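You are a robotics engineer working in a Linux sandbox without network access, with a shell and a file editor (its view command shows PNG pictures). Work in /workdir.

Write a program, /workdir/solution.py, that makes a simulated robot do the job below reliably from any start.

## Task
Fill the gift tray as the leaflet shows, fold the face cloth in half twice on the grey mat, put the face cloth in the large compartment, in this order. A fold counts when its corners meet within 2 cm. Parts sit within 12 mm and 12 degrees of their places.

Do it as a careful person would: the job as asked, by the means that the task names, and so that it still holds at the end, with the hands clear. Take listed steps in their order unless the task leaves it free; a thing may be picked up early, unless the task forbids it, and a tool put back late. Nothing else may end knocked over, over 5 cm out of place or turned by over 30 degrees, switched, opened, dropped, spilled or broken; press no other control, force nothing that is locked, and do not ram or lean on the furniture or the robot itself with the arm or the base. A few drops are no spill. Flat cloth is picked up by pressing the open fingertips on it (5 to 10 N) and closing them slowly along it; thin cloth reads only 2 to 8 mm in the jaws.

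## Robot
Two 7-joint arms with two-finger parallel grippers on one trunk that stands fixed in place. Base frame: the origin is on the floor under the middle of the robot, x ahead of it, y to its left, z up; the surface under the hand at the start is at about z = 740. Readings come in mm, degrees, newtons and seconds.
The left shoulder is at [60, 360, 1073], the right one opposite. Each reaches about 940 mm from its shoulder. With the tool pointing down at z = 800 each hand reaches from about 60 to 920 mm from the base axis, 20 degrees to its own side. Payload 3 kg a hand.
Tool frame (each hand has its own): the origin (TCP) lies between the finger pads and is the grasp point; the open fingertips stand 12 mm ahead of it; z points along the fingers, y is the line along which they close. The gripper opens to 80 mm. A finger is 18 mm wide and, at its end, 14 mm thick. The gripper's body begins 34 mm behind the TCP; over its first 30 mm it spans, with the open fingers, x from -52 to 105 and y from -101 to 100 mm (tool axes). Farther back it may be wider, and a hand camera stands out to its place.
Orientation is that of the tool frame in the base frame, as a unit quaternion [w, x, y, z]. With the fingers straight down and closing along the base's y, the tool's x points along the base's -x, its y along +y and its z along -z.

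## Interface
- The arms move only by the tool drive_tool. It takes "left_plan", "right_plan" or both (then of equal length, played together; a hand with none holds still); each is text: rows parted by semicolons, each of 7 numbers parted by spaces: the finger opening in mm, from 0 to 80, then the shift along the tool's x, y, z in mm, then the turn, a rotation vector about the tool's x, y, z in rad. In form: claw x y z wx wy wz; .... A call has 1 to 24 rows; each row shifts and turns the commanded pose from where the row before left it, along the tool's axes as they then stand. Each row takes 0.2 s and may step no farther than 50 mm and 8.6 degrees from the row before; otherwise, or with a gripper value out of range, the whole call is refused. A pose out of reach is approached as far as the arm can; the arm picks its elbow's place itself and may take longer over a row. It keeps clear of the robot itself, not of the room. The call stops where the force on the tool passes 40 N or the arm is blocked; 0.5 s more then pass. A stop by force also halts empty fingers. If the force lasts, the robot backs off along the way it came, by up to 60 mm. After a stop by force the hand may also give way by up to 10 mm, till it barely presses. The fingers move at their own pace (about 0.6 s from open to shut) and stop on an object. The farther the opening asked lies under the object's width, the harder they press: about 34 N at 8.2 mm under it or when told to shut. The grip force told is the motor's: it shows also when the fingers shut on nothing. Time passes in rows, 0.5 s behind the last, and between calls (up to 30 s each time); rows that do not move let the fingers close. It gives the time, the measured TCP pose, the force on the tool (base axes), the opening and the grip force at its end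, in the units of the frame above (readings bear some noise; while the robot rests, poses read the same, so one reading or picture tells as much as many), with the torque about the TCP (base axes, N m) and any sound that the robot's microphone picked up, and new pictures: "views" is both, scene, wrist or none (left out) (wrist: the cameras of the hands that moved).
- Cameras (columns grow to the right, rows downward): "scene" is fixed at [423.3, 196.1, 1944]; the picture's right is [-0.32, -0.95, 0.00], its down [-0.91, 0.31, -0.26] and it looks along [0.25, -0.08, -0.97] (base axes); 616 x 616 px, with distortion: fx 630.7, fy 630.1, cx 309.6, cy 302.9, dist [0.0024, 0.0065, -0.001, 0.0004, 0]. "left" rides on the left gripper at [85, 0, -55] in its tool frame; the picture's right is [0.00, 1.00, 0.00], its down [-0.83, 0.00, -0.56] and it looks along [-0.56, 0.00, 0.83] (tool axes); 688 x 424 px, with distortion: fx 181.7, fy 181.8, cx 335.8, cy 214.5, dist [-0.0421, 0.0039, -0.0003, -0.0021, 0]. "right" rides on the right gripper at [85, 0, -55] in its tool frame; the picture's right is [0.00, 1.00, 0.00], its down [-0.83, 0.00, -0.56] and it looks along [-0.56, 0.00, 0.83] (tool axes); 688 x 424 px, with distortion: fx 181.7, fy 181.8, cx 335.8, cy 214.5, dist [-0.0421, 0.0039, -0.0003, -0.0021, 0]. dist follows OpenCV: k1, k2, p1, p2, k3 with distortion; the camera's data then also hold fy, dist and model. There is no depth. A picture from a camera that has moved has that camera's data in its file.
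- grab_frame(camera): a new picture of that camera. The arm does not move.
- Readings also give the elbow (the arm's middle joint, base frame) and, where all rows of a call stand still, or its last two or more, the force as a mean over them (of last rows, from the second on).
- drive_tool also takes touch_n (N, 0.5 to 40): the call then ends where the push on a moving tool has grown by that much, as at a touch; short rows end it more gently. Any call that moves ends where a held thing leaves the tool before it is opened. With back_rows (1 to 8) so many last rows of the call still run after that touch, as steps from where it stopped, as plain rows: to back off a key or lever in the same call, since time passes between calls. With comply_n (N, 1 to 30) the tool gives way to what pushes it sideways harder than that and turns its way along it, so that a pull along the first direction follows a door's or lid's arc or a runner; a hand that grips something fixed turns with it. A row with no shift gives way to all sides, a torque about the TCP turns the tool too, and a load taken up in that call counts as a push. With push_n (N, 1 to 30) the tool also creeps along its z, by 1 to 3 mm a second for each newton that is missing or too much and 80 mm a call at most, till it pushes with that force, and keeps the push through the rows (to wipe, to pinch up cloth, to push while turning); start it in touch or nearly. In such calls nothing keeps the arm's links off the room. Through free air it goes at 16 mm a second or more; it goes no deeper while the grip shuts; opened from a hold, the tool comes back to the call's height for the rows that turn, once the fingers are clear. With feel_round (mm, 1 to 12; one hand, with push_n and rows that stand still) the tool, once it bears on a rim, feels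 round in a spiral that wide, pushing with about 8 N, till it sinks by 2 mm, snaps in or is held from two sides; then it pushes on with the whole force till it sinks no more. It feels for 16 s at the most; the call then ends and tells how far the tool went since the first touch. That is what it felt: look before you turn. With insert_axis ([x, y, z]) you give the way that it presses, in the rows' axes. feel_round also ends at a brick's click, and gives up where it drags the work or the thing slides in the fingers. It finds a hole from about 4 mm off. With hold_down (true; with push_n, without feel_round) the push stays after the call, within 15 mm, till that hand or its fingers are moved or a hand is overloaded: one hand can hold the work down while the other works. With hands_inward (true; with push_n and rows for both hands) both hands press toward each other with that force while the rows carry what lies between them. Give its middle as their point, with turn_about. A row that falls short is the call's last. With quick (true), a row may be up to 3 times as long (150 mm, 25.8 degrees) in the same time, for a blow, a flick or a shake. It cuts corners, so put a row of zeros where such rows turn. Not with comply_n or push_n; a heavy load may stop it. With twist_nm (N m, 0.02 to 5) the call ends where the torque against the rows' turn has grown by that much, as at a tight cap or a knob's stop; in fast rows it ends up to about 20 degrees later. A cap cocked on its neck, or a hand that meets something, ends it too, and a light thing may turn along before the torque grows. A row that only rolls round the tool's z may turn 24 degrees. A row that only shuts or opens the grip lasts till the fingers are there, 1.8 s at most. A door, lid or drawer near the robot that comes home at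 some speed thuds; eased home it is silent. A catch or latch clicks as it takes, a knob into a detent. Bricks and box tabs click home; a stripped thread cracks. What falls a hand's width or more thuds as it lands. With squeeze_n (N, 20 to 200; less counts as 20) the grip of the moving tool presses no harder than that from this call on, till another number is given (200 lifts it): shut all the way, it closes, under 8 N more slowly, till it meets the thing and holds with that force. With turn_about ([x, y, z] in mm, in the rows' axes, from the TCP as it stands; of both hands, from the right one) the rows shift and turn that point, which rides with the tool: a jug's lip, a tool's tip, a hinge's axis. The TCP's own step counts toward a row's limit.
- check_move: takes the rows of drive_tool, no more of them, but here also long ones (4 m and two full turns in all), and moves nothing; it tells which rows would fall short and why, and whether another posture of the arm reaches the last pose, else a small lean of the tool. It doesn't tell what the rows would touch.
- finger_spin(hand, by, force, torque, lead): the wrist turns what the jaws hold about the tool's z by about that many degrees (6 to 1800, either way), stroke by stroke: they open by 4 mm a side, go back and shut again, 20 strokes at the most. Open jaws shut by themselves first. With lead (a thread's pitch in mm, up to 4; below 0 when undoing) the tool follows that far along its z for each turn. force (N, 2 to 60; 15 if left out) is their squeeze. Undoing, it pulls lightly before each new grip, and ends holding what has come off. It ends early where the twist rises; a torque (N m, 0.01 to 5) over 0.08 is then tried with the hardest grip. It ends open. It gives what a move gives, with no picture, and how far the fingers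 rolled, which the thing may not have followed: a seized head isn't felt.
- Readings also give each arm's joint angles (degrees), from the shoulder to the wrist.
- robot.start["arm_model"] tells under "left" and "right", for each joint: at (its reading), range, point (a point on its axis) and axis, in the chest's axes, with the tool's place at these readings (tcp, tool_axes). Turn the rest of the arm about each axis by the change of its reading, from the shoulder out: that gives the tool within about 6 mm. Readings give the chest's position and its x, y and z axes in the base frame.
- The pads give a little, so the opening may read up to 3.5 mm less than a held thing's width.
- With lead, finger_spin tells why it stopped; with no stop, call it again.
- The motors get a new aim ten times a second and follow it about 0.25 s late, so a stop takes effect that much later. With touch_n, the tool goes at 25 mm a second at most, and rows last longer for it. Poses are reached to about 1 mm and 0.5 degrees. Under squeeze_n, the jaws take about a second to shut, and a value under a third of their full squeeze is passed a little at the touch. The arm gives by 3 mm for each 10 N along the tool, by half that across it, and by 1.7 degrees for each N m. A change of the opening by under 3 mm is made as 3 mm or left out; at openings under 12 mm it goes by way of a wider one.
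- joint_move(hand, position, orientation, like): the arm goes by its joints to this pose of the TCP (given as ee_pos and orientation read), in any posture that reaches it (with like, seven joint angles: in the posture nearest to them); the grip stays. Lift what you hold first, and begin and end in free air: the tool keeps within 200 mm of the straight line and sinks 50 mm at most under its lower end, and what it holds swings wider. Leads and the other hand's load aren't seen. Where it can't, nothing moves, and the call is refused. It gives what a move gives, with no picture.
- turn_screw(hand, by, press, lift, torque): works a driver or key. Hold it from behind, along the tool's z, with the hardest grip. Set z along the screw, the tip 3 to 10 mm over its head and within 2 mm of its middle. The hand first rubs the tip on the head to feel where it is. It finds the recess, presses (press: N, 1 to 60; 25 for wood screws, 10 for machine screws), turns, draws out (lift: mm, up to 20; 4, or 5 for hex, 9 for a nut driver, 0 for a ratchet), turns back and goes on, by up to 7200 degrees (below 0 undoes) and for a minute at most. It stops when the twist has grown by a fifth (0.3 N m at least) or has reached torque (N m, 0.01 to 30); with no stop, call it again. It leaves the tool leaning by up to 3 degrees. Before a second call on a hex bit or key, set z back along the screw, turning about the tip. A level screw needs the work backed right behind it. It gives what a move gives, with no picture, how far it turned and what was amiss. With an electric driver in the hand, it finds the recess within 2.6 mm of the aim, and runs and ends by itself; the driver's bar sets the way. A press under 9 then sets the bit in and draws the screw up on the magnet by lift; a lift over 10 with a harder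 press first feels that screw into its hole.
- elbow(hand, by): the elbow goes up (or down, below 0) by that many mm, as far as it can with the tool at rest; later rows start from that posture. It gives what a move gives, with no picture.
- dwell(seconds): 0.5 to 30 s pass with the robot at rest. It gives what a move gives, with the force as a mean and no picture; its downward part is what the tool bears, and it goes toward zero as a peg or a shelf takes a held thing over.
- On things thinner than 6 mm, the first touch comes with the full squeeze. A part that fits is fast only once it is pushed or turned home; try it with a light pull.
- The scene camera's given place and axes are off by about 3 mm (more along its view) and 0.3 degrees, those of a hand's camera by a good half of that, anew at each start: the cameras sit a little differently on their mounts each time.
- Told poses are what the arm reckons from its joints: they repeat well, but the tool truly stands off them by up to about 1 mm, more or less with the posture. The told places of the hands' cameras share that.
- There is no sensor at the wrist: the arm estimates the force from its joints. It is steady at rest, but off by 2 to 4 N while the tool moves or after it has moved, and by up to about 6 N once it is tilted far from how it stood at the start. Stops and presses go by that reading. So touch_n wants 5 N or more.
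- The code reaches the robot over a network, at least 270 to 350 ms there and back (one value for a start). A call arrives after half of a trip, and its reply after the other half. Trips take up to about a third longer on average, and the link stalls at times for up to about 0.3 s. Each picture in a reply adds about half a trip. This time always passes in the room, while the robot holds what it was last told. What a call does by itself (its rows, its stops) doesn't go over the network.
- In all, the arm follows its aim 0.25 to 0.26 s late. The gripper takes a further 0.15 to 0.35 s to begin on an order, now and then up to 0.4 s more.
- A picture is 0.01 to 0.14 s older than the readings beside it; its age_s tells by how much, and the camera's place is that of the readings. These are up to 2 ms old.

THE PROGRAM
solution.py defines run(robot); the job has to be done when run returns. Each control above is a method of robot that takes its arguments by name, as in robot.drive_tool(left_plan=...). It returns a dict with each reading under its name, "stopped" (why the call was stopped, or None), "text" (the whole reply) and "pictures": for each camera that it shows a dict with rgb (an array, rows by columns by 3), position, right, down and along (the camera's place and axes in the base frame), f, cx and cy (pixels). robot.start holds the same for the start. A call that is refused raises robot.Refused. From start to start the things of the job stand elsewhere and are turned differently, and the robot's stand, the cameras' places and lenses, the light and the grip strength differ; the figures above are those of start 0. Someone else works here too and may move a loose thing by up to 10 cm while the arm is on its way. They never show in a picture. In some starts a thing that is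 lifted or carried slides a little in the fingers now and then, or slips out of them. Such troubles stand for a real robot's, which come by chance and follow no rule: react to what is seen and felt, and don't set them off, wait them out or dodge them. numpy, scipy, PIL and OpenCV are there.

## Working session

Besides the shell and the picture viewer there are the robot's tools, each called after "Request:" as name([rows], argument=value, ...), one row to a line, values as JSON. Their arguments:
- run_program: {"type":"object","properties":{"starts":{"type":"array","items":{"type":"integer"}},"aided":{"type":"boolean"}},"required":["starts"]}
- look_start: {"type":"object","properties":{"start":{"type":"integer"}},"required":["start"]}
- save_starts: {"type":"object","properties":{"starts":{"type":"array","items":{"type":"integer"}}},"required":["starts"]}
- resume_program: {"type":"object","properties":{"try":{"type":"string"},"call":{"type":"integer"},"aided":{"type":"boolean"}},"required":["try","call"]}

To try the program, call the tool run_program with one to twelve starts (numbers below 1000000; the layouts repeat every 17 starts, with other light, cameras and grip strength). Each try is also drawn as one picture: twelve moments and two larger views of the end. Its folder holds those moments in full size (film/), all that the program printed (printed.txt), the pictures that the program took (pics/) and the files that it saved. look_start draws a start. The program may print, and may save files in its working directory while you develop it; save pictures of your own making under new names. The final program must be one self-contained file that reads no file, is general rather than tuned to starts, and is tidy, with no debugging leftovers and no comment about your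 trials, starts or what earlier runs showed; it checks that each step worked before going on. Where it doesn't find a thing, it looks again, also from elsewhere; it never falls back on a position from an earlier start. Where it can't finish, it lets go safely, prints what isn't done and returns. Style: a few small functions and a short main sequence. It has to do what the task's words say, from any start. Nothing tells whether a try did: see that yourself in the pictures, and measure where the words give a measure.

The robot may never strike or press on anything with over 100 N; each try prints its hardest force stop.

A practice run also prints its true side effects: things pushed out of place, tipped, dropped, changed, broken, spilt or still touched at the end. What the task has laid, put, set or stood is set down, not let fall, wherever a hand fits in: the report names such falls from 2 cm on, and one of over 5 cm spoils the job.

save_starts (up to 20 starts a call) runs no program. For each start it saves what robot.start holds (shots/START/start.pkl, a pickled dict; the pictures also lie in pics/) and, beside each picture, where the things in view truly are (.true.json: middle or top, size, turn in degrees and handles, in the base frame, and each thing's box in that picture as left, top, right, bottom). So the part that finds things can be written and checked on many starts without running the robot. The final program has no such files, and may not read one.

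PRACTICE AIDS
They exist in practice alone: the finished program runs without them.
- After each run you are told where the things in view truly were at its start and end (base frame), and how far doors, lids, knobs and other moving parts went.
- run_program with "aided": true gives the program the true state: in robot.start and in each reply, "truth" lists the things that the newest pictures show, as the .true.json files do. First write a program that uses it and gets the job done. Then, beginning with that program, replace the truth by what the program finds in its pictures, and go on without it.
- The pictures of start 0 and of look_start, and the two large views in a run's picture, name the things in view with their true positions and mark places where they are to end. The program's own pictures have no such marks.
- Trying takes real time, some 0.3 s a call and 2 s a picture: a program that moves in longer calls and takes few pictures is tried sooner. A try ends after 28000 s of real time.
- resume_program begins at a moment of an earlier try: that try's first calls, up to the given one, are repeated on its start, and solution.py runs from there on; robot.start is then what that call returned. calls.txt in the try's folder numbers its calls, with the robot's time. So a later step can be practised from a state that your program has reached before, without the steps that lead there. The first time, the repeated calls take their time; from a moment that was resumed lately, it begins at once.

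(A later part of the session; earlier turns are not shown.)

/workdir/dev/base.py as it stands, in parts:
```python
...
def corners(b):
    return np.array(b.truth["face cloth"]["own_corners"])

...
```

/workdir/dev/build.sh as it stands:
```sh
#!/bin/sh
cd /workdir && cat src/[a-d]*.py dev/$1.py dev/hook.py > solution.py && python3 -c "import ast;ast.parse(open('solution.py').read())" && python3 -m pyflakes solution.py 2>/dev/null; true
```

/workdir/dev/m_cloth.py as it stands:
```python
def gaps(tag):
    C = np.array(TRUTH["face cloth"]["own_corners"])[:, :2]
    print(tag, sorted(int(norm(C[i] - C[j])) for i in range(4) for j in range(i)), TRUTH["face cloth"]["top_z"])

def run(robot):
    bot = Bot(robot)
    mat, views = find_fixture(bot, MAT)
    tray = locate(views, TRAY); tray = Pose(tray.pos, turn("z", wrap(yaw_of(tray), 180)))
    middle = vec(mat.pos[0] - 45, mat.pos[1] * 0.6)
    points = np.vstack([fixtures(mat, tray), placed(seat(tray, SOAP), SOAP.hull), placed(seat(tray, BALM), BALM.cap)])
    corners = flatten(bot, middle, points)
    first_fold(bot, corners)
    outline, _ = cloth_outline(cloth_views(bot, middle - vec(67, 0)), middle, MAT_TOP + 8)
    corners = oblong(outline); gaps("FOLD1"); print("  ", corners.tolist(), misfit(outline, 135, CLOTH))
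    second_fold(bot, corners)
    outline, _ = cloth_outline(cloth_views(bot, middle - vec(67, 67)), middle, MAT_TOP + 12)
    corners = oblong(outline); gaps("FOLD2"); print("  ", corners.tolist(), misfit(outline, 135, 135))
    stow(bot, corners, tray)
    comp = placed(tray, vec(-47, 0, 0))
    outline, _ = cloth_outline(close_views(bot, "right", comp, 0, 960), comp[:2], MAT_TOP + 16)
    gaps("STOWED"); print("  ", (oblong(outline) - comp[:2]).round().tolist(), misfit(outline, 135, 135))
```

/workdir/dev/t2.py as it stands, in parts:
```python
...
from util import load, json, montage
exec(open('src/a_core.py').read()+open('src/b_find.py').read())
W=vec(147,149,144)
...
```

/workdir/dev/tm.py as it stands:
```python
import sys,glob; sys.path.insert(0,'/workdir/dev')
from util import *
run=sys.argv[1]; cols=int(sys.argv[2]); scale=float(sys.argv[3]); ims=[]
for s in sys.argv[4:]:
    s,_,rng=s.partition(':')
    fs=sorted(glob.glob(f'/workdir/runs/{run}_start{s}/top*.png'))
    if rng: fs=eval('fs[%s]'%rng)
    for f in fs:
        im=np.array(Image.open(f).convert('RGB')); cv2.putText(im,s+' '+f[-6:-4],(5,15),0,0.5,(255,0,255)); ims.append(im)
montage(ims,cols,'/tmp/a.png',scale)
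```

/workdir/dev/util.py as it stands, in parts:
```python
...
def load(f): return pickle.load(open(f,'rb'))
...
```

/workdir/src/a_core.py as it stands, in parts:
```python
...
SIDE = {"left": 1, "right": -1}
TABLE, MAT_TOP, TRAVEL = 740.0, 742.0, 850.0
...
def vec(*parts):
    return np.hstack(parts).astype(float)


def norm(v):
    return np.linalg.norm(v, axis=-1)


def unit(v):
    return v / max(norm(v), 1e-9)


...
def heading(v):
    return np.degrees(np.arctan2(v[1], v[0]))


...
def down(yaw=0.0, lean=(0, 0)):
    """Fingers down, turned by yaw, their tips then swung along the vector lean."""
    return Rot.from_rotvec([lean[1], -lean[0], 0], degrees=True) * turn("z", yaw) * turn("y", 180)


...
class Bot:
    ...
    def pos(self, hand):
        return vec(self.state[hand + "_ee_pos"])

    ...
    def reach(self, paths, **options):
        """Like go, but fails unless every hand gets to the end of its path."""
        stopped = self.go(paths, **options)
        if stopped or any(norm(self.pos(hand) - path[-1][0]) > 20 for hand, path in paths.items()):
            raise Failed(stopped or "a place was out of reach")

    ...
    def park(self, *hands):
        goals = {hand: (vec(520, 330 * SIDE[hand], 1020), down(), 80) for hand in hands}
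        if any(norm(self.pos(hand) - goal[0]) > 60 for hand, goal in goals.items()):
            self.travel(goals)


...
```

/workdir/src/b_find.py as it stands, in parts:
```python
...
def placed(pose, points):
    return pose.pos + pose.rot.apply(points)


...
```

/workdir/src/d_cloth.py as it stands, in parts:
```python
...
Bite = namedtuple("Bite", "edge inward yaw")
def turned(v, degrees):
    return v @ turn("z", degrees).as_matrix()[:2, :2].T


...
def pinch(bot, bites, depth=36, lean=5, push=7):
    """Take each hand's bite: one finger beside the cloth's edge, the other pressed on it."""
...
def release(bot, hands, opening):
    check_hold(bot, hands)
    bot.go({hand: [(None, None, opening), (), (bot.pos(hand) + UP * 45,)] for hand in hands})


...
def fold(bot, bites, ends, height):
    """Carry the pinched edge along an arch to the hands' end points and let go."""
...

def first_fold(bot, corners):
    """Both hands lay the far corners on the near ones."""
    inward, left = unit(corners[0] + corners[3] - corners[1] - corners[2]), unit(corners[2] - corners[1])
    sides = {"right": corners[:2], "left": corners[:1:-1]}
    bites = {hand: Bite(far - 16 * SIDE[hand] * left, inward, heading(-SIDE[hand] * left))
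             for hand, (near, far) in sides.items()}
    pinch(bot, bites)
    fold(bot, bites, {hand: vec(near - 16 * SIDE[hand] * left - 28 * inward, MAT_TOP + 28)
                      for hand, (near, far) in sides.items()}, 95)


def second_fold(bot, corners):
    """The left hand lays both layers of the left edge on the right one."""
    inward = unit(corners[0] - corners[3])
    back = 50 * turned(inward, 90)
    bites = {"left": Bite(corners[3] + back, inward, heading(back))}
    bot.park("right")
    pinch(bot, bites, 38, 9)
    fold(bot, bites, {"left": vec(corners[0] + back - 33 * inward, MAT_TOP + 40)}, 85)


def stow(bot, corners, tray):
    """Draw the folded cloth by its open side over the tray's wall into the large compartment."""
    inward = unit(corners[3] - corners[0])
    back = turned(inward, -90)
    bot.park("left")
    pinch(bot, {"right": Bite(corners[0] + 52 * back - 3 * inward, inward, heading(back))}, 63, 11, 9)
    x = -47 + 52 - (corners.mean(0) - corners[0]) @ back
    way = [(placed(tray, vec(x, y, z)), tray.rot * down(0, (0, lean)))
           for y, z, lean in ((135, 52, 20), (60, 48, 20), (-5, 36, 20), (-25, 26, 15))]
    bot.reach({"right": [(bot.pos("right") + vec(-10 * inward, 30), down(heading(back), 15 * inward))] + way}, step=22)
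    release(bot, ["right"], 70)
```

```bash
cd /workdir && cp src/d_cloth.py dev/d_cloth_v21.py && python3 - <<'E'
import re
s=open('src/d_cloth.py').read()
i=s.index('def first_fold')
s=s[:i]+'''def first_fold(bot, corners):
    """Both hands lay the far corners on the near ones, a little to the left: that layer has the shorter way next."""
    inward, left = unit(corners[0] + corners[3] - corners[1] - corners[2]), unit(corners[2] - corners[1])
    bites = {"right": Bite(corners[1] + 16 * left, inward, heading(left)),
             "left": Bite(corners[2] - 16 * left, inward, heading(-left))}
    pinch(bot, bites)
    fold(bot, bites, {"right": vec(corners[0] + 23 * left - 28 * inward, MAT_TOP + 28),
                      "left": vec(corners[3] - 13 * left - 28 * inward, MAT_TOP + 28)}, 95)


def second_fold(bot, corners):
    """The right hand lays both layers of the right edge on the left one."""
    inward = unit(corners[3] - corners[0])
    back = 50 * turned(inward, -90)
    bites = {"right": Bite(corners[0] + back, inward, heading(back))}
    bot.park("left")
    pinch(bot, bites, 42, 9)
    fold(bot, bites, {"right": vec(corners[3] + back - 34 * inward, MAT_TOP + 40)}, 85)


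def stow(bot, corners, tray):
    """Draw the folded cloth by its spine over the tray's wall into the large compartment."""
    inward = unit(corners[2:].sum(0) - corners[:2].sum(0))
    yaw = heading(inward) - 90
    bot.park("left")
    pinch(bot, {"right": Bite(corners[:2].mean(0), inward, yaw)}, P["depth"], 9, 9)
    way = [(placed(tray, vec(-47, y, z)), tray.rot * down(0, (0, lean)))
           for y, z, lean in ((135, 52, 20), (60, 48, 20), (-5, 36, 20), (-25, 26, 15))]
    bot.reach({"right": [(bot.pos("right") + vec(-10 * inward, 20), down(yaw, 15 * inward))] + way}, step=22)
    release(bot, ["right"], 70)
'''
open('src/d_cloth.py','w').write(s)
s=open('src/a_core.py').read()
s=s.replace('vec(520, 330 * SIDE[hand], 1020)','vec(500, 420 * SIDE[hand], 1020)')
open('src/a_core.py','w').write(s)
s=open('dev/m_cloth.py').read()
s=s.replace('middle - vec(67, 67)','middle - vec(67, -67)')
s=s.replace('''    print(tag, sorted(int(norm(C[i] - C[j])) for i in range(4) for j in range(i)), TRUTH["face cloth"]["top_z"])''','''    if tag == "FLAT":
        ORDER[:] = [int(np.argmax(C @ w)) for w in ((-1, 1), (1, 1), (1, -1), (-1, -1))]
        return
    C = C[ORDER]
    rel = [C[1] - C[0], C[2] - C[3]] if tag == "FOLD1" else C[1:] - C[0]
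    print(tag, int(max(norm(np.array(rel)))) if tag == "FOLD1" else max(int(norm(C[i] - C[j])) for i in range(4) for j in range(i)), str(np.round(rel).astype(int).tolist()).replace(" ", ""), TRUTH["face cloth"]["top_z"])''')
s='ORDER = []; P = {}\n'+s
s=s.replace('    first_fold(bot, corners)','    gaps("FLAT"); k = int(robot.start["pictures"]["left"]["f"] * 10); P["depth"] = (45, 60)[k % 2]; print("P", P)\n    first_fold(bot, corners)')
open('dev/m_cloth.py','w').write(s)
E
dev/build.sh m_cloth; python3 -c "import solution"; python3 - <<'E'
import json,glob
f=glob.glob('/workdir/shots/0/pics/*scene*.true.json')[0]
for t in json.load(open(f)) if isinstance(json.load(open(f)),list) else json.load(open(f)).values():
    if 'cloth' in str(t): print(str(t)[:900])
E
```

```text
[{'name': 'soap dish', 'centre': [870.0, 426.0, 752.0], 'size': [96.0, 58.0, 24.0], 'yaw': -58.0, 'tilt': 0, 'foot_top_z': [740.0, 764.0], 'box': [100, 266, 154, 319]}, {'name': 'gift soap', 'centre': [736.0, 364.0, 752.0], 'size': [72.0, 42.0, 24.0], 'yaw': -3.0, 'tilt': 0, 'foot_top_z': [740.0, 764.0], 'box': [161, 325, 192, 368]}, {'name': 'lip balm stick', 'centre': [582.0, 407.0, 770.0], 'size': [21.0, 21.0, 60.0], 'yaw': -60.0, 'tilt': 0, 'foot_top_z': [740.0, 800.0], 'box': [165, 422, 183, 436]}, {'name': 'face cloth', 'centre': [677.0, 124.0, 764.0], 'corners': [[746.0, 189.0, 745.0], [613.0, 206.0, 765.0], [632.0, 66.0, 758.0], [731.0, -3.0, 747.0]], 'top_z': 802.0, 'own_corners': [[686.0, 186.0, 746.0], [627.0, 113.0, 745.0], [721.0, -12.0, 745.0], [746.0, 189.0, 745.0]], 'lies_open': 0.32, 'box': [261, 280, 361, 381]}, {'name': 'grey mat', 'top': [705.0, 90.0, 742.0], 'size': 
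```

Request:
run_program(starts=[0,1,2,5,6,8,9,16], aided=true)

```text
start 0: the program ran to its end; ended at 180 s after 78 calls; force stops 0; side effects: none; picture: runs/022_start0/film.png
truly, at the start (base frame, mm): soap dish middle [870.0, 426.0, 752.0], turned -58.0 degrees; gift soap middle [736.0, 364.0, 752.0], turned -3.0 degrees; lip balm stick middle [582.0, 407.0, 770.0], turned -60.0 degrees; face cloth middle [677.0, 124.0, 764.0], its own corners [[686.0, 186.0, 746.0], [627.0, 113.0, 745.0], [721.0, -12.0, 745.0], [746.0, 189.0, 745.0]], 32% lying open; grey mat top [705.0, 90.0, 742.0], turned -90.0 degrees; large compartment top [628.0, -225.0, 746.0], turned -90.0 degrees; gift tray middle [675.0, -225.0, 754.0], turned -90.0 degrees; thumb nut middle [545.0, 695.0, 748.0], turned -90.0 degrees; brown mailer left inner wall middle [630.0, -454.0, 741.0], turned to -0.0 degrees (shut 90.0, open 0.0); side wall middle [627.0, 532.0, 768.0], turned -90.0 degrees; brown mailer left wall top middle [630.0, -485.0, 741.0], turned to -0.0 degrees (shut 90.0, open 0.0)
truly, at the end (base frame, mm): soap dish middle [870.0, 426.0, 752.0], turned -58.0 degrees; gift soap middle [736.0, 364.0, 752.0], turned -3.0 degrees; lip balm stick middle [582.0, 407.0, 770.0], turned -60.0 degrees; face cloth middle [624.0, -219.0, 761.0], its own corners [[556.0, -163.0, 753.0], [557.0, -148.0, 762.0], [559.0, -161.0, 766.0], [573.0, -160.0, 749.0]], 25% lying open; grey mat top [705.0, 90.0, 742.0], turned -90.0 degrees; large compartment top [628.0, -225.0, 746.0], turned -90.0 degrees; gift tray middle [675.0, -225.0, 754.0], turned -90.0 degrees; side wall middle [627.0, 532.0, 768.0], turned -90.0 degrees; brown mailer left inner wall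 middle [630.0, -454.0, 741.0], turned to -0.0 degrees (shut 90.0, open 0.0); side wall middle [672.0, 532.0, 768.0], turned -90.0 degrees; brown mailer left wall top middle [630.0, -485.0, 741.0], turned to -0.0 degrees (shut 90.0, open 0.0); long divider middle [717.0, 532.0, 768.0], turned -90.0 degrees; board holder middle [695.0, 532.0, 749.0], turned -90.0 degrees; brown mailer left outer wall middle [630.0, -517.0, 741.0], turned to -0.0 degrees (shut 90.0, open 0.0); long divider middle [762.0, 532.0, 768.0], turned -90.0 degrees; brown mailer left front ear middle [550.0, -528.0, 741.0], turned to -0.0 degrees (shut 90.0, open 0.0)
truly, parts that move: brown mailer left inner wall turns from 90 (shut) to 0 (open) degrees: -0 at the start, -0 to -0 on the way, -0 at the end; brown mailer left wall top turns from 90 (shut) to 0 (open) degrees: -0 at the start, -0 to -0 on the way, -0 at the end; brown mailer left front ear turns from 90 (shut) to 0 (open) degrees: -0 at the start, -0 to -0 on the way, -0 at the end; brown mailer left outer wall turns from 90 (shut) to 0 (open) degrees: -0 at the start, -0 to -0 on the way, -0 at the end; brown mailer left back ear turns from 90 (shut) to 0 (open) degrees: 0 at the start, 0 to 0 on the way, 0 at the end; brown mailer left lid wing turns from 90 (shut) to 0 (open) degrees: 0 at the start, 0 to 0 on the way, 0 at the end
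P {'depth': 60}
FOLD1 16 [[-16,2],[-6,9]] 759.0
FOLD2 26 [[-17,3],[-14,22],[-10,13]] 774.0
STOWED 20 [[-17,-3],[-16,12],[-14,-1]] 785.0
REAL 439

start 1: the program ran to its end; ended at 235 s after 103 calls; force stops 1, the hardest at 40 N; side effects: none; picture: runs/022_start1/film.png
truly, at the start (base frame, mm): soap dish middle [617.0, 251.0, 752.0], turned 155.0 degrees; gift soap middle [502.0, 270.0, 752.0], turned 153.0 degrees; lip balm stick middle [773.0, 238.0, 770.0], turned -96.0 degrees; face cloth middle [685.0, -49.0, 763.0], its own corners [[700.0, 23.0, 748.0], [628.0, -42.0, 745.0], [690.0, -184.0, 745.0], [762.0, 5.0, 745.0]], 32% lying open; grey mat top [655.0, -10.0, 742.0], turned -90.0 degrees; large compartment top [578.0, -325.0, 746.0], turned -90.0 degrees; thumb nut middle [495.0, 595.0, 748.0], turned -90.0 degrees; short divider middle [555.0, 880.0, 768.0], turned 0.0 degrees; slab mould base middle [645.0, 700.0, 784.0], turned -90.0 degrees; short divider middle [555.0, 920.0, 768.0], turned 0.0 degrees; board holder middle [555.0, 940.0, 749.0], turned 0.0 degrees; gift tray middle [625.0, -325.0, 754.0], turned -90.0 degrees; side wall middle [577.0, 432.0, 768.0], turned -90.0 degrees; side wall middle [622.0, 432.0, 768.0], turned -90.0 degrees; clamp bar middle [780.0, 700.0, 746.0], turned -90.0 degrees; long divider middle [667.0, 432.0, 768.0], turned -90.0 degrees
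truly, at the end (base frame, mm): soap dish middle [617.0, 251.0, 752.0], turned 155.0 degrees; gift soap middle [502.0, 270.0, 752.0], turned 153.0 degrees; lip balm stick middle [773.0, 238.0, 770.0], turned -96.0 degrees; face cloth middle [573.0, -322.0, 759.0], its own corners [[512.0, -261.0, 755.0], [511.0, -251.0, 749.0], [508.0, -271.0, 772.0], [509.0, -258.0, 764.0]], 25% lying open; grey mat top [655.0, -10.0, 742.0], turned -90.0 degrees; large compartment top [578.0, -325.0, 746.0], turned -90.0 degrees; gift tray middle [625.0, -325.0, 754.0], turned -90.0 degrees; side wall middle [622.0, 432.0, 768.0], turned -90.0 degrees; long divider middle [667.0, 432.0, 768.0], turned -90.0 degrees; board holder middle [645.0, 432.0, 749.0], turned -90.0 degrees; brown mailer left inner wall middle [580.0, -554.0, 741.0], turned to -0.0 degrees (shut 90.0, open 0.0); thumb nut middle [495.0, 595.0, 748.0], turned -90.0 degrees; long divider middle [712.0, 432.0, 768.0], turned -90.0 degrees; brown mailer left wall top middle [580.0, -585.0, 741.0], turned to -0.0 degrees (shut 90.0, open 0.0); brown mailer left outer wall middle [580.0, -617.0, 741.0], turned to -0.0 degrees (shut 90.0, open 0.0); brown mailer left front ear middle [500.0, -628.0, 741.0], turned to -0.0 degrees (shut 90.0, open 0.0)
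truly, parts that move: brown mailer left inner wall turns from 90 (shut) to 0 (open) degrees: -0 at the start, -0 to -0 on the way, -0 at the end; brown mailer left wall top turns from 90 (shut) to 0 (open) degrees: -0 at the start, -0 to -0 on the way, -0 at the end; brown mailer left outer wall turns from 90 (shut) to 0 (open) degrees: -0 at the start, -0 to -0 on the way, -0 at the end; brown mailer left front ear turns from 90 (shut) to 0 (open) degrees: -0 at the start, -0 to -0 on the way, -0 at the end; brown mailer left back ear turns from 90 (shut) to 0 (open) degrees: 0 at the start, 0 to 0 on the way, 0 at the end
Looking again: stopped in row 3 (left hand): the force on the tool passed its limit at 40 N (the readings are from after the stop)
P {'depth': 60}
FOLD1 12 [[4,2],[-10,8]] 760.0
FOLD2 13 [[2,1],[-1,6],[5,-6]] 783.0
STOWED 20 [[1,-10],[-2,-7],[-3,-20]] 787.0
REAL 582

start 2: the program ran to its end; ended at 305 s after 132 calls; force stops 0; side effects: none; picture: runs/022_start2/film.png
truly, at the start (base frame, mm): soap dish middle [806.0, 407.0, 752.0], turned -154.0 degrees; gift soap middle [502.0, 398.0, 752.0], turned 93.0 degrees; lip balm stick middle [610.0, 352.0, 770.0], turned -97.0 degrees; face cloth middle [652.0, 39.0, 764.0], its own corners [[669.0, 112.0, 749.0], [605.0, 48.0, 745.0], [676.0, -91.0, 745.0], [729.0, 98.0, 745.0]], 31% lying open; grey mat top [655.0, 90.0, 742.0], turned -90.0 degrees; large compartment top [578.0, -225.0, 746.0], turned -90.0 degrees; gift tray middle [625.0, -225.0, 754.0], turned -90.0 degrees; side wall middle [622.0, 532.0, 768.0], turned -90.0 degrees; side wall middle [577.0, 532.0, 768.0], turned -90.0 degrees; long divider middle [667.0, 532.0, 768.0], turned -90.0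 degrees; long divider middle [712.0, 532.0, 768.0], turned -90.0 degrees; board holder middle [645.0, 532.0, 749.0], turned -90.0 degrees; brown mailer left inner wall middle [580.0, -454.0, 741.0], turned to -0.0 degrees (shut 90.0, open 0.0)
truly, at the end (base frame, mm): soap dish middle [806.0, 407.0, 752.0], turned -154.0 degrees; gift soap middle [502.0, 398.0, 752.0], turned 93.0 degrees; lip balm stick middle [610.0, 352.0, 770.0], turned -97.0 degrees; face cloth middle [573.0, -226.0, 760.0], its own corners [[508.0, -162.0, 749.0], [501.0, -177.0, 771.0], [512.0, -164.0, 766.0], [511.0, -166.0, 755.0]], 25% lying open; grey mat top [655.0, 90.0, 742.0], turned -90.0 degrees; large compartment top [578.0, -225.0, 746.0], turned -90.0 degrees; gift tray middle [625.0, -225.0, 754.0], turned -90.0 degrees; side wall middle [577.0, 532.0, 768.0], turned -90.0 degrees; side wall middle [622.0, 532.0, 768.0], turned -90.0 degrees; brown mailer left inner wall middle [580.0, -454.0, 741.0], turned to -0.0 degrees (shut 90.0, open 0.0); long divider middle [667.0, 532.0, 768.0], turned -90.0 degrees; board holder middle [645.0, 532.0, 749.0], turned -90.0 degrees; brown mailer left wall top middle [580.0, -485.0, 741.0], turned to -0.0 degrees (shut 90.0, open 0.0); long divider middle [712.0, 532.0, 768.0], turned -90.0 degrees; brown mailer left outer wall middle [580.0, -517.0, 741.0], turned to -0.0 degrees (shut 90.0, open 0.0); brown mailer left back ear middle [659.0, -528.0, 741.0], turned to 0.0 degrees (shut 90.0, open 0.0)
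truly, parts that move: brown mailer left inner wall turns from 90 (shut) to 0 (open) degrees: -0 at the start, -0 to -0 on the way, -0 at the end; brown mailer left wall top turns from 90 (shut) to 0 (open) degrees: -0 at the start, -0 to -0 on the way, -0 at the end; brown mailer left outer wall turns from 90 (shut) to 0 (open) degrees: -0 at the start, -0 to -0 on the way, -0 at the end; brown mailer left front ear turns from 90 (shut) to 0 (open) degrees: -0 at the start, -0 to -0 on the way, -0 at the end; brown mailer left back ear turns from 90 (shut) to 0 (open) degrees: 0 at the start, 0 to 0 on the way, 0 at the end; brown mailer left lid wing turns from 90 (shut) to 0 (open) degrees: 0 at the start, 0 to 0 on the way, 0 at the end
Looking again: the face cloth is not in the fingers
P {'depth': 60}
FOLD1 7 [[4,-2],[5,5]] 757.0
FOLD2 17 [[4,-2],[5,6],[-5,-8]] 779.0
STOWED 17 [[3,-4],[4,-2],[-7,-15]] 785.0
REAL 807

start 5: the program ran to its end; ended at 252 s after 113 calls; force stops 0; side effects: none; picture: runs/022_start5/film.png
truly, at the start (base frame, mm): soap dish middle [756.0, 278.0, 752.0], turned -27.0 degrees; gift soap middle [552.0, 339.0, 752.0], turned -72.0 degrees; lip balm stick middle [653.0, 291.0, 770.0], turned 4.0 degrees; face cloth middle [719.0, 53.0, 763.0], its own corners [[731.0, 113.0, 749.0], [664.0, 43.0, 745.0], [739.0, -88.0, 745.0], [775.0, 110.0, 745.0]], 32% lying open; grey mat top [705.0, 40.0, 742.0], turned -90.0 degrees; large compartment top [628.0, -275.0, 746.0], turned -90.0 degrees; gift tray middle [675.0, -275.0, 754.0], turned -90.0 degrees; side wall middle [627.0, 482.0, 768.0], turned -90.0 degrees; side wall middle [672.0, 482.0, 768.0], turned -90.0 degrees; long divider middle [717.0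, 482.0, 768.0], turned -90.0 degrees; board holder middle [695.0, 482.0, 749.0], turned -90.0 degrees; long divider middle [762.0, 482.0, 768.0], turned -90.0 degrees; brown mailer left inner wall middle [630.0, -504.0, 741.0], turned to -0.0 degrees (shut 90.0, open 0.0); brown mailer left wall top middle [630.0, -535.0, 741.0], turned to -0.0 degrees (shut 90.0, open 0.0)
truly, at the end (base frame, mm): soap dish middle [756.0, 278.0, 752.0], turned -27.0 degrees; gift soap middle [552.0, 339.0, 752.0], turned -72.0 degrees; lip balm stick middle [653.0, 291.0, 770.0], turned 4.0 degrees; face cloth middle [664.0, 23.0, 745.0], its own corners [[539.0, 163.0, 745.0], [530.0, -103.0, 750.0], [794.0, -114.0, 750.0], [803.0, 149.0, 750.0]], 99% lying open; grey mat top [705.0, 40.0, 742.0], turned -90.0 degrees; large compartment top [628.0, -275.0, 746.0], turned -90.0 degrees; gift tray middle [675.0, -275.0, 754.0], turned -90.0 degrees; gift tray leaflet middle [999.0, -35.0, 873.0], turned -90.0 degrees; long divider middle [762.0, 482.0, 768.0], turned -90.0 degrees; long divider middle [717.0, 482.0, 768.0], turned -90.0 degrees; board holder middle [695.0, 482.0, 749.0], turned -90.0 degrees; side wall middle [627.0, 482.0, 768.0], turned -90.0 degrees; brown mailer left inner wall middle [630.0, -504.0, 741.0], turned to -0.0 degrees (shut 90.0, open 0.0)
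truly, parts that move: brown mailer left inner wall turns from 90 (shut) to 0 (open) degrees: -0 at the start, -0 to -0 on the way, -0 at the end; brown mailer left wall top turns from 90 (shut) to 0 (open) degrees: -0 at the start, -0 to -0 on the way, -0 at the end; brown mailer left outer wall turns from 90 (shut) to 0 (open) degrees: -0 at the start, -0 to -0 on the way, -0 at the end; brown mailer left front ear turns from 90 (shut) to 0 (open) degrees: -0 at the start, -0 to -0 on the way, -0 at the end; brown mailer left back ear turns from 90 (shut) to 0 (open) degrees: 0 at the start, 0 to 0 on the way, 0 at the end; brown mailer front wall turns from 90 (shut) to 0 (open) degrees: 0 at the start, 0 to 0 on the way, 0 at the end; brown mailer left lid wing turns from 90 (shut) to 0 (open) degrees: 0 at the start, 0 to 0 on the way, 0 at the end; brown mailer back wall turns from 90 (shut) to 0 (open) degrees: -0 at the start, -0 to -0 on the way, -0 at the end
CRASH Traceback (most recent call last):
REAL 699

start 6: the program ran to its end; ended at 179 s after 79 calls; force stops 0; side effects: none; picture: runs/022_start6/film.png
truly, at the start (base frame, mm): soap dish middle [698.0, 213.0, 752.0], turned 88.0 degrees; gift soap middle [600.0, 202.0, 752.0], turned 57.0 degrees; lip balm stick middle [809.0, 247.0, 770.0], turned 98.0 degrees; face cloth middle [727.0, -23.0, 764.0], its own corners [[764.0, 47.0, 747.0], [679.0, -2.0, 745.0], [674.0, -145.0, 745.0], [820.0, 0.0, 747.0]], 32% lying open; grey mat top [655.0, -60.0, 742.0], turned -90.0 degrees; large compartment top [578.0, -375.0, 746.0], turned -90.0 degrees; side wall middle [577.0, 382.0, 768.0], turned -90.0 degrees; side wall middle [622.0, 382.0, 768.0], turned -90.0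 degrees; long divider middle [667.0, 382.0, 768.0], turned -90.0 degrees; board holder middle [645.0, 382.0, 749.0], turned -90.0 degrees; long divider middle [712.0, 382.0, 768.0], turned -90.0 degrees; gift tray middle [625.0, -375.0, 754.0], turned -90.0 degrees
truly, at the end (base frame, mm): soap dish middle [698.0, 213.0, 752.0], turned 88.0 degrees; gift soap middle [600.0, 202.0, 752.0], turned 57.0 degrees; lip balm stick middle [809.0, 247.0, 770.0], turned 98.0 degrees; face cloth middle [581.0, -371.0, 760.0], its own corners [[515.0, -312.0, 749.0], [525.0, -312.0, 754.0], [525.0, -297.0, 758.0], [516.0, -308.0, 767.0]], 26% lying open; grey mat top [655.0, -60.0, 742.0], turned -90.0 degrees; large compartment top [578.0, -375.0, 746.0], turned -90.0 degrees; gift tray middle [625.0, -375.0, 754.0], turned -90.0 degrees; side wall middle [577.0, 382.0, 768.0], turned -90.0 degrees; side wall middle [622.0, 382.0, 768.0], turned -90.0 degrees; long divider middle [667.0, 382.0, 768.0], turned -90.0 degrees; board holder middle [645.0, 382.0, 749.0], turned -90.0 degrees; brown mailer left inner wall middle [580.0, -604.0, 741.0], turned to -0.0 degrees (shut 90.0, open 0.0); long divider middle [712.0, 382.0, 768.0], turned -90.0 degrees; brown mailer left wall top middle [580.0, -635.0, 741.0], turned to -0.0 degrees (shut 90.0, open 0.0); brown mailer left outer wall middle [580.0, -667.0, 741.0], turned to -0.0 degrees (shut 90.0, open 0.0); brown mailer left front ear middle [500.0, -678.0, 741.0], turned to -0.0 degrees (shut 90.0, open 0.0)
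truly, parts that move: brown mailer left inner wall turns from 90 (shut) to 0 (open) degrees: -0 at the start, -0 to -0 on the way, -0 at the end; brown mailer left wall top turns from 90 (shut) to 0 (open) degrees: -0 at the start, -0 to -0 on the way, -0 at the end; brown mailer left outer wall turns from 90 (shut) to 0 (open) degrees: -0 at the start, -0 to -0 on the way, -0 at the end; brown mailer left front ear turns from 90 (shut) to 0 (open) degrees: -0 at the start, -0 to -0 on the way, -0 at the end; brown mailer left back ear turns from 90 (shut) to 0 (open) degrees: 0 at the start, 0 to 0 on the way, 0 at the end
P {'depth': 60}
FOLD1 9 [[7,0],[3,9]] 765.0
FOLD2 22 [[7,0],[4,22],[-2,13]] 777.0
STOWED 18 [[10,0],[10,15],[1,4]] 791.0
REAL 453

start 8: the program ran to its end; ended at 216 s after 92 calls; force stops 0; side effects: none; picture: runs/022_start8/film.png
truly, at the start (base frame, mm): soap dish middle [529.0, 305.0, 752.0], turned -127.0 degrees; gift soap middle [840.0, 340.0, 752.0], turned 38.0 degrees; lip balm stick middle [705.0, 322.0, 770.0], turned 58.0 degrees; face cloth middle [657.0, 42.0, 763.0], its own corners [[676.0, 109.0, 745.0], [604.0, 56.0, 745.0], [653.0, -94.0, 745.0], [740.0, 98.0, 746.0]], 34% lying open; grey mat top [655.0, 40.0, 742.0], turned -90.0 degrees; large compartment top [578.0, -275.0, 746.0], turned -90.0 degrees; side wall middle [622.0, 482.0, 768.0], turned -90.0 degrees; side wall middle [577.0, 482.0, 768.0], turned -90.0 degrees; long divider middle [667.0, 482.0, 768.0], turned -90.0 degrees; long divider middle [712.0, 482.0, 768.0], turned -90.0 degrees; board holder middle [645.0, 482.0, 749.0], turned -90.0 degrees; gift tray middle [625.0, -275.0, 754.0], turned -90.0 degrees;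 thumb nut middle [495.0, 645.0, 748.0], turned -90.0 degrees
truly, at the end (base frame, mm): soap dish middle [529.0, 305.0, 752.0], turned -127.0 degrees; gift soap middle [840.0, 340.0, 752.0], turned 38.0 degrees; lip balm stick middle [705.0, 322.0, 770.0], turned 58.0 degrees; face cloth middle [571.0, -271.0, 760.0], its own corners [[509.0, -217.0, 755.0], [507.0, -192.0, 749.0], [502.0, -229.0, 771.0], [506.0, -214.0, 763.0]], 26% lying open; grey mat top [655.0, 40.0, 742.0], turned -90.0 degrees; large compartment top [578.0, -275.0, 746.0], turned -90.0 degrees; gift tray middle [625.0, -275.0, 754.0], turned -90.0 degrees; side wall middle [577.0, 482.0, 768.0], turned -90.0 degrees; side wall middle [622.0, 482.0, 768.0], turned -90.0 degrees; long divider middle [667.0, 482.0, 768.0], turned -90.0 degrees; brown mailer left inner wall middle [580.0, -504.0, 741.0], turned to -0.0 degrees (shut 90.0, open 0.0); board holder middle [645.0, 482.0, 749.0], turned -90.0 degrees; long divider middle [712.0, 482.0, 768.0], turned -90.0 degrees; brown mailer left wall top middle [580.0, -535.0, 741.0], turned to -0.0 degrees (shut 90.0, open 0.0); brown mailer left outer wall middle [580.0, -567.0, 741.0], turned to -0.0 degrees (shut 90.0, open 0.0); brown mailer left front ear middle [500.0, -578.0, 741.0], turned to -0.0 degrees (shut 90.0, open 0.0)
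truly, parts that move: brown mailer left inner wall turns from 90 (shut) to 0 (open) degrees: -0 at the start, -0 to -0 on the way, -0 at the end; brown mailer left wall top turns from 90 (shut) to 0 (open) degrees: -0 at the start, -0 to -0 on the way, -0 at the end; brown mailer left outer wall turns from 90 (shut) to 0 (open) degrees: -0 at the start, -0 to -0 on the way, -0 at the end; brown mailer left front ear turns from 90 (shut) to 0 (open) degrees: -0 at the start, -0 to -0 on the way, -0 at the end; brown mailer left back ear turns from 90 (shut) to 0 (open) degrees: 0 at the start, 0 to 0 on the way, 0 at the end
P {'depth': 60}
FOLD1 11 [[5,1],[-6,10]] 762.0
FOLD2 12 [[3,0],[0,6],[1,-6]] 782.0
STOWED 37 [[2,-25],[-1,-22],[-5,-37]] 787.0
REAL 569

start 9: the program ran to its end; ended at 191 s after 79 calls; force stops 0; side effects: none; picture: runs/022_start9/film.png
truly, at the start (base frame, mm): soap dish middle [642.0, 260.0, 752.0], turned -4.0 degrees; gift soap middle [519.0, 240.0, 752.0], turned -32.0 degrees; lip balm stick middle [733.0, 293.0, 770.0], turned -12.0 degrees; face cloth middle [731.0, -50.0, 764.0], its own corners [[748.0, 23.0, 747.0], [680.0, -42.0, 745.0], [737.0, -186.0, 745.0], [813.0, 3.0, 746.0]], 33% lying open; grey mat top [655.0, -10.0, 742.0], turned -90.0 degrees; large compartment top [578.0, -325.0, 746.0], turned -90.0 degrees; thumb nut middle [495.0, 595.0, 748.0], turned -90.0 degrees; short divider middle [555.0, 880.0, 768.0], turned 0.0 degrees; short divider middle [555.0, 920.0, 768.0], turned 0.0 degrees; slab mould base middle [645.0, 700.0, 784.0], turned -90.0 degrees; board holder middle [555.0, 940.0, 749.0], turned 0.0 degrees; gift tray middle [625.0, -325.0, 754.0], turned -90.0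 degrees; side wall middle [577.0, 432.0, 768.0], turned -90.0 degrees; clamp bar middle [780.0, 700.0, 746.0], turned -90.0 degrees; side wall middle [622.0, 432.0, 768.0], turned -90.0 degrees; long divider middle [667.0, 432.0, 768.0], turned -90.0 degrees
truly, at the end (base frame, mm): soap dish middle [642.0, 260.0, 752.0], turned -4.0 degrees; gift soap middle [519.0, 240.0, 752.0], turned -32.0 degrees; lip balm stick middle [733.0, 293.0, 770.0], turned -12.0 degrees; face cloth middle [577.0, -322.0, 760.0], its own corners [[513.0, -260.0, 749.0], [524.0, -259.0, 755.0], [525.0, -241.0, 758.0], [533.0, -251.0, 767.0]], 26% lying open; grey mat top [655.0, -10.0, 742.0], turned -90.0 degrees; large compartment top [578.0, -325.0, 746.0], turned -90.0 degrees; gift tray middle [625.0, -325.0, 754.0], turned -90.0 degrees; side wall middle [577.0, 432.0, 768.0], turned -90.0 degrees; side wall middle [622.0, 432.0, 768.0], turned -90.0 degrees; long divider middle [667.0, 432.0, 768.0], turned -90.0 degrees; board holder middle [645.0, 432.0, 749.0], turned -90.0 degrees; brown mailer left inner wall middle [580.0, -554.0, 741.0], turned to -0.0 degrees (shut 90.0, open 0.0); thumb nut middle [495.0, 595.0, 748.0], turned -90.0 degrees; long divider middle [712.0, 432.0, 768.0], turned -90.0 degrees; brown mailer left wall top middle [580.0, -585.0, 741.0], turned to -0.0 degrees (shut 90.0, open 0.0); brown mailer left outer wall middle [580.0, -617.0, 741.0], turned to -0.0 degrees (shut 90.0, open 0.0)
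truly, parts that move: brown mailer left inner wall turns from 90 (shut) to 0 (open) degrees: -0 at the start, -0 to -0 on the way, -0 at the end; brown mailer left wall top turns from 90 (shut) to 0 (open) degrees: -0 at the start, -0 to -0 on the way, -0 at the end; brown mailer left outer wall turns from 90 (shut) to 0 (open) degrees: -0 at the start, -0 to -0 on the way, -0 at the end; brown mailer left front ear turns from 90 (shut) to 0 (open) degrees: -0 at the start, -0 to -0 on the way, -0 at the end; brown mailer left back ear turns from 90 (shut) to 0 (open) degrees: 0 at the start, 0 to 0 on the way, 0 at the end
P {'depth': 60}
FOLD1 20 [[3,2],[-17,11]] 764.0
FOLD2 27 [[3,2],[1,27],[13,20]] 782.0
STOWED 22 [[11,1],[12,19],[20,9]] 787.0
REAL 485

start 16: the program ran to its end; ended at 239 s after 107 calls; force stops 0; side effects: none; picture: runs/022_start16/film.png
truly, at the start (base frame, mm): soap dish middle [588.0, 214.0, 753.0], turned 143.0 degrees; gift soap middle [763.0, 243.0, 752.0], turned -22.0 degrees; lip balm stick middle [498.0, 297.0, 770.0], turned -23.0 degrees; face cloth middle [698.0, -2.0, 763.0], its own corners [[718.0, 62.0, 747.0], [642.0, 5.0, 745.0], [700.0, -137.0, 745.0], [776.0, 52.0, 746.0]], 32% lying open; grey mat top [655.0, -10.0, 742.0], turned -90.0 degrees; large compartment top [578.0, -325.0, 746.0], turned -90.0 degrees; side wall middle [622.0, 432.0, 768.0], turned -90.0 degrees; side wall middle [577.0, 432.0, 768.0], turned -90.0 degrees; long divider middle [667.0, 432.0, 768.0], turned -90.0 degrees; long divider middle [712.0, 432.0, 768.0], turned -90.0 degrees; board holder middle [645.0, 432.0, 749.0], turned -90.0 degrees; gift tray middle [625.0, -325.0, 754.0], turned -90.0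 degrees; thumb nut middle [495.0, 595.0, 748.0], turned -90.0 degrees
truly, at the end (base frame, mm): soap dish middle [588.0, 214.0, 753.0], turned 143.0 degrees; gift soap middle [763.0, 243.0, 752.0], turned -22.0 degrees; lip balm stick middle [498.0, 297.0, 770.0], turned -23.0 degrees; face cloth middle [577.0, -322.0, 760.0], its own corners [[512.0, -248.0, 749.0], [520.0, -262.0, 755.0], [520.0, -261.0, 761.0], [507.0, -272.0, 773.0]], 25% lying open; grey mat top [655.0, -10.0, 742.0], turned -90.0 degrees; large compartment top [578.0, -325.0, 746.0], turned -90.0 degrees; gift tray middle [625.0, -325.0, 754.0], turned -90.0 degrees; side wall middle [577.0, 432.0, 768.0], turned -90.0 degrees; side wall middle [622.0, 432.0, 768.0], turned -90.0 degrees; long divider middle [667.0, 432.0, 768.0], turned -90.0 degrees; board holder middle [645.0, 432.0, 749.0], turned -90.0 degrees; brown mailer left inner wall middle [580.0, -554.0, 741.0], turned to -0.0 degrees (shut 90.0, open 0.0); long divider middle [712.0, 432.0, 768.0], turned -90.0 degrees; brown mailer left wall top middle [580.0, -585.0, 741.0], turned to -0.0 degrees (shut 90.0, open 0.0); brown mailer left outer wall middle [580.0, -617.0, 741.0], turned to -0.0 degrees (shut 90.0, open 0.0); brown mailer left front ear middle [500.0, -628.0, 741.0], turned to -0.0 degrees (shut 90.0, open 0.0)
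truly, parts that move: brown mailer left inner wall turns from 90 (shut) to 0 (open) degrees: -0 at the start, -0 to -0 on the way, -0 at the end; brown mailer left wall top turns from 90 (shut) to 0 (open) degrees: -0 at the start, -0 to -0 on the way, -0 at the end; brown mailer left outer wall turns from 90 (shut) to 0 (open) degrees: -0 at the start, -0 to -0 on the way, -0 at the end; brown mailer left front ear turns from 90 (shut) to 0 (open) degrees: -0 at the start, -0 to -0 on the way, -0 at the end; brown mailer left back ear turns from 90 (shut) to 0 (open) degrees: 0 at the start, 0 to 0 on the way, 0 at the end; brown mailer left lid wing turns from 90 (shut) to 0 (open) degrees: 0 at the start, 0 to 0 on the way, 0 at the end
P {'depth': 60}
FOLD1 8 [[4,-2],[6,6]] 764.0
FOLD2 13 [[4,-2],[6,0],[-3,-10]] 788.0
STOWED 24 [[8,-14],[8,-13],[-5,-24]] 792.0
REAL 622
```

```bash
cd /workdir && for s in 0 6 8 16; do echo == $s; dev/lg 022_start$s 200 | grep -A40 "^P " | grep -E "cloth \[" | sed -E 's/([0-9]+)\.[0-9]* /\1 /g'; done; echo; dev/lg 022_start5 200 | grep -E "flat\?|Failed" | sed -E 's/([0-9]+\.[0-9]{2})[0-9]+/\1/g'; dev/lg 022_start1 250 | grep -B4 -A1 "limit" | head -8; python3 dev/tm.py 022 7 0.8 5 2:0:7 0:-2: 8:-2: 9:-3:
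```

```text
== 0
 #45 l[759 171 757 ] a[-89 -5 0] F[4 -1 6] w3 r[759 -59 757 ] a[90 -4 0] F[6 2 7] w3 cloth [[760,189,764],[760,-69,768],[527,-82,745],[526,187,745]] 0 768.0
 #46 l[551 176 768.2] a[-90 10 0] F[4 -1 6] w3 r[549 -58 766.7] a[90 9 0] F[0 3 0] w2 cloth [[550,194,776],[548,-68,778],[527,-82,745],[526,187,745]] 0 778.0
 #47 l[549 175 811.4] a[-90 10 0] F[0 -1 0] w59 r[549 -58 811.5] a[90 9 0] F[-1 0 1] w60 cloth [[510,189,746],[521,-73,750],[527,-82,745],[526,187,745]] 0 759.0
 #58 r[570 -35 758.8] a[1 0 9] F[2 -4 6] w8 cloth [[510,189,746],[533,-62,759],[539,-63,745],[526,186,745]] 0 766.0
 #59 r[562 158 780.2] a[2 0 -10] F[2 0 0] w7 cloth [[510,189,747],[518,138,784],[526,129,773],[526,187,745]] 0 790.0
 #60 r[561 157 824.2] a[2 0 -10] F[1 1 0] w59 cloth [[509,189,746],[512,208,756],[516,199,761],[526,187,745]] 0 774.0
 #71 r[581 119 764.3] a[1 0 9] F[1 -6 8] w14 cloth [[510,194,745],[514,213,753],[519,201,760],[526,187,745]] 0 789.0
 #72 r[626 -246 775.6] a[0 0 15] F[1 2 0] w13 cloth [[556,-164,753],[558,-149,763],[561,-162,767],[573,-160,749]] 0 801.0
== 6
 #46 l[714 81 758.4] a[-90 -5 0] F[4 2 8] w2 r[716 -150 757 ] a[90 -5 0] F[4 -1 7] w4 cloth [[478,93,745],[715,91,766],[718,-168,750],[482,-174,745]] 0 767.0
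 #47 l[504 81 768.1] a[-90 9 0] F[0 0 2] w2 r[506 -147 766.4] a[90 9 0] F[0 -1 2] w4 cloth [[478,93,745],[503,91,776],[510,-165,760],[482,-174,745]] 0 776.0
 #48 l[503 80 812.7] a[-90 10 0] F[-1 0 1] w60 r[506 -146 811.1] a[90 10 0] F[-1 0 -2] w60 cloth [[478,93,745],[485,93,751],[485,-165,760],[482,-174,745]] 0 765.0
 #59 r[532 -126 760.1] a[0 0 9] F[-1 -6 5] w9 cloth [[478,93,745],[485,93,751],[493,-150,753],[490,-151,745]] 0 766.0
 #60 r[528 64 782 ] a[1 0 -9] F[-1 0 2] w9 cloth [[478,93,745],[485,93,751],[486,47,783],[484,37,769]] 0 795.0
 #61 r[528 64 825.8] a[1 0 -10] F[1 1 0] w60 cloth [[478,93,745],[485,93,750],[482,115,750],[476,106,761]] 0 776.0
 #72 r[544 28 764.7] a[0 0 9] F[1 -8 10] w14 cloth [[478,93,745],[485,98,749],[485,118,748],[479,108,760]] 0 787.0
 #73 r[578 -396 776.8] a[0 0 15] F[0 0 1] w13 cloth [[515,-311,749],[525,-312,755],[525,-296,759],[518,-307,768]] 0 796.0
== 8
 #59 l[722 135 756.9] a[-91 -5 0] F[4 -1 7] w6 r[715 -91 755.9] a[88 -5 0] F[6 0 6] w3 cloth [[728,151,756],[486,157,745],[488,-112,745],[717,-104,757]] 0 768.0
 #60 l[513 142 766.5] a[-92 10 0] F[0 -1 1] w6 r[511 -87 767.2] a[88 9 0] F[1 1 0] w3 cloth [[519,157,768],[486,157,745],[488,-112,745],[512,-100,769]] 0 777.0
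 #61 l[513 142 811.2] a[-92 10 0] F[0 0 0] w60 r[510 -88 811.9] a[89 9 0] F[2 0 -1] w59 cloth [[491,158,757],[486,157,745],[488,-112,745],[482,-102,757]] 0 762.0
 #72 r[536 -70 762 ] a[-1 1 9] F[6 -2 6] w8 cloth [[490,157,756],[486,157,745],[507,-96,753],[499,-96,767]] 0 775.0
 #73 r[535 120 778.1] a[-1 -1 -10] F[2 0 0] w8 cloth [[490,157,756],[486,157,745],[498,99,775],[493,105,791]] 0 800.0
 #74 r[535 121 822.6] a[-1 -1 -10] F[2 -1 -3] w60 cloth [[489,157,751],[486,157,745],[487,151,766],[486,163,760]] 0 783.0
 #85 r[552 77 763.2] a[-2 1 9] F[1 -8 8] w11 cloth [[490,156,751],[486,157,745],[487,150,768],[486,160,760]] 0 789.0
 #86 r[574 -300 776.1] a[0 0 15] F[1 1 0] w11 cloth [[509,-218,755],[507,-192,749],[506,-225,772],[506,-214,764]] 0 799.0
 #87 r[573 -300 821.1] a[0 0 15] F[4 0 1] w69 cloth [[509,-217,755],[507,-192,749],[502,-229,771],[506,-214,763]] 0 787.0
== 16
 #74 l[726 105 760.2] a[-93 -4 0] F[5 0 7] w3 r[715 -126 762.1] a[87 -5 0] F[0 0 8] w3 cloth [[491,135,745],[727,113,769],[714,-143,762],[477,-134,745]] 0 769.0
 #75 l[515 118 766.9] a[-93 9 0] F[2 0 -1] w3 r[504 -113 767.2] a[88 10 -1] F[-1 0 0] w3 cloth [[491,135,745],[514,126,775],[503,-130,767],[477,-134,745]] 0 775.0
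 #76 l[514 119 811.1] a[-93 9 0] F[0 0 -3] w60 r[504 -113 811.5] a[88 10 -1] F[-2 -2 0] w60 cloth [[491,135,745],[495,133,751],[483,-128,755],[477,-134,745]] 0 764.0
 #87 r[533 -96 764.7] a[-3 1 9] F[0 -4 9] w7 cloth [[491,135,745],[495,133,751],[495,-107,776],[500,-125,747]] 0 776.0
 #88 r[539 97 778.8] a[-3 -1 -10] F[-1 -1 0] w7 cloth [[491,135,745],[495,133,751],[496,96,784],[495,75,777]] 0 802.0
 #89 r[540 98 823.6] a[-3 -1 -10] F[-1 0 -1] w59 cloth [[491,135,745],[495,133,751],[497,135,758],[488,125,769]] 0 788.0
 #100 r[553 53 764.3] a[-4 1 9] F[-4 -9 8] w14 cloth [[491,135,745],[498,137,751],[499,139,759],[491,130,770]] 0 786.0
 #101 r[577 -350 773.8] a[0 0 16] F[-2 -1 1] w13 cloth [[512,-248,749],[520,-262,755],[520,-262,761],[511,-273,773]] 0 794.0
 #102 r[577 -350 818 ] a[0 0 15] F[-1 -1 0] w69 cloth [[512,-248,749],[520,-262,755],[520,-261,761],[507,-272,773]] 0 792.0

 flat? 0.29 89.32 [[730.91, -80.74], [788.03, -66.74], [805.25, 96.75], [663.47, 139.25
 flat? 0.36 95.44 [[635.75, 46.75], [805.75, -87.74], [800.03, 175.25], [630.69, 107.31
 flat? 0.40 110.97 [[531.75, -62.24], [684.75, -84.24], [612.75, 190.75], [581.25, 191.75
 flat? 0.52 94.22 [[572.25, -98.24], [812.75, -114.74], [797.75, 148.25], [743.25, 144.75
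 flat? 0.41 100.09 [[571.75, -145.74], [607.75, -146.24], [621.25, 121.75], [513.69, 172.25
 flat? 0.68 61.70 [[551.75, -98.74], [771.03, -89.02], [779.75, 156.25], [594.25, 139.75
 flat? 0.84 26.06 [[585.25, -140.74], [798.75, -101.24], [784.75, 153.65], [542.75, 118.25
 raise Failed("the face cloth could not be spread out")
<run_path>.Failed: the face cloth could not be spread out
 > choose_bites {'left': Bite(edge=([476.8, 89.3]), inward=([1. , 0.1]), yaw=(-82.26378098795975)), 'right': Bite(edge=([508.4, -143.3]), inward=([1. , 0.1]), yaw=(97.73621901204025))} (0.0s)
 #42 l[491. 90. 787.1] a[-82 5 0] F[-2 0 0] w42.8 r[523.1 -141. 786.7] a[98 5 1] F[-1 -1 0] w42.8 
 #43 l[490.9 91.6 759. ] a[-82 5 0] F[0 1 1] w42.8 r[522.8 -140.9 760.1] a[98 5 1] F[-2 -1 0] w42.8 
 #44 l[492.3 91.4 756.3] a[-82 5 0] F[-2 3 7] w42.6 r[522.9 -140.9 757.5] a[98 5 1] F[-1 -2 8] w42.8 
 #45 l[492.2 91.3 756.6] a[-82 5 0] F[-1 0 2] w35.0 r[523. -140.8 757.3] a[98 4 1] F[-1 -2 1] w35.9 STOP 3 (left hand): the force on the tool passed its limit at 40 N (the readings are from after the stop); the commanded pose is now the measured one 
Looking again: STOP 3 (left hand): the force on the tool passed its limit at 40 N (the readings are from after the stop); the commanded pose is now the measured one
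 #46 l[491.9 91.4 849.1] a[-82 5 0] F[1 -1 -2] w69.9 r[521.9 -140.7 850. ] a[98 4 1] F[0 0 1] w69.7 cloth [[482,107,745],[739,122,754],[762,-134,751],[510,-158,745]] 0.95 755.0
```

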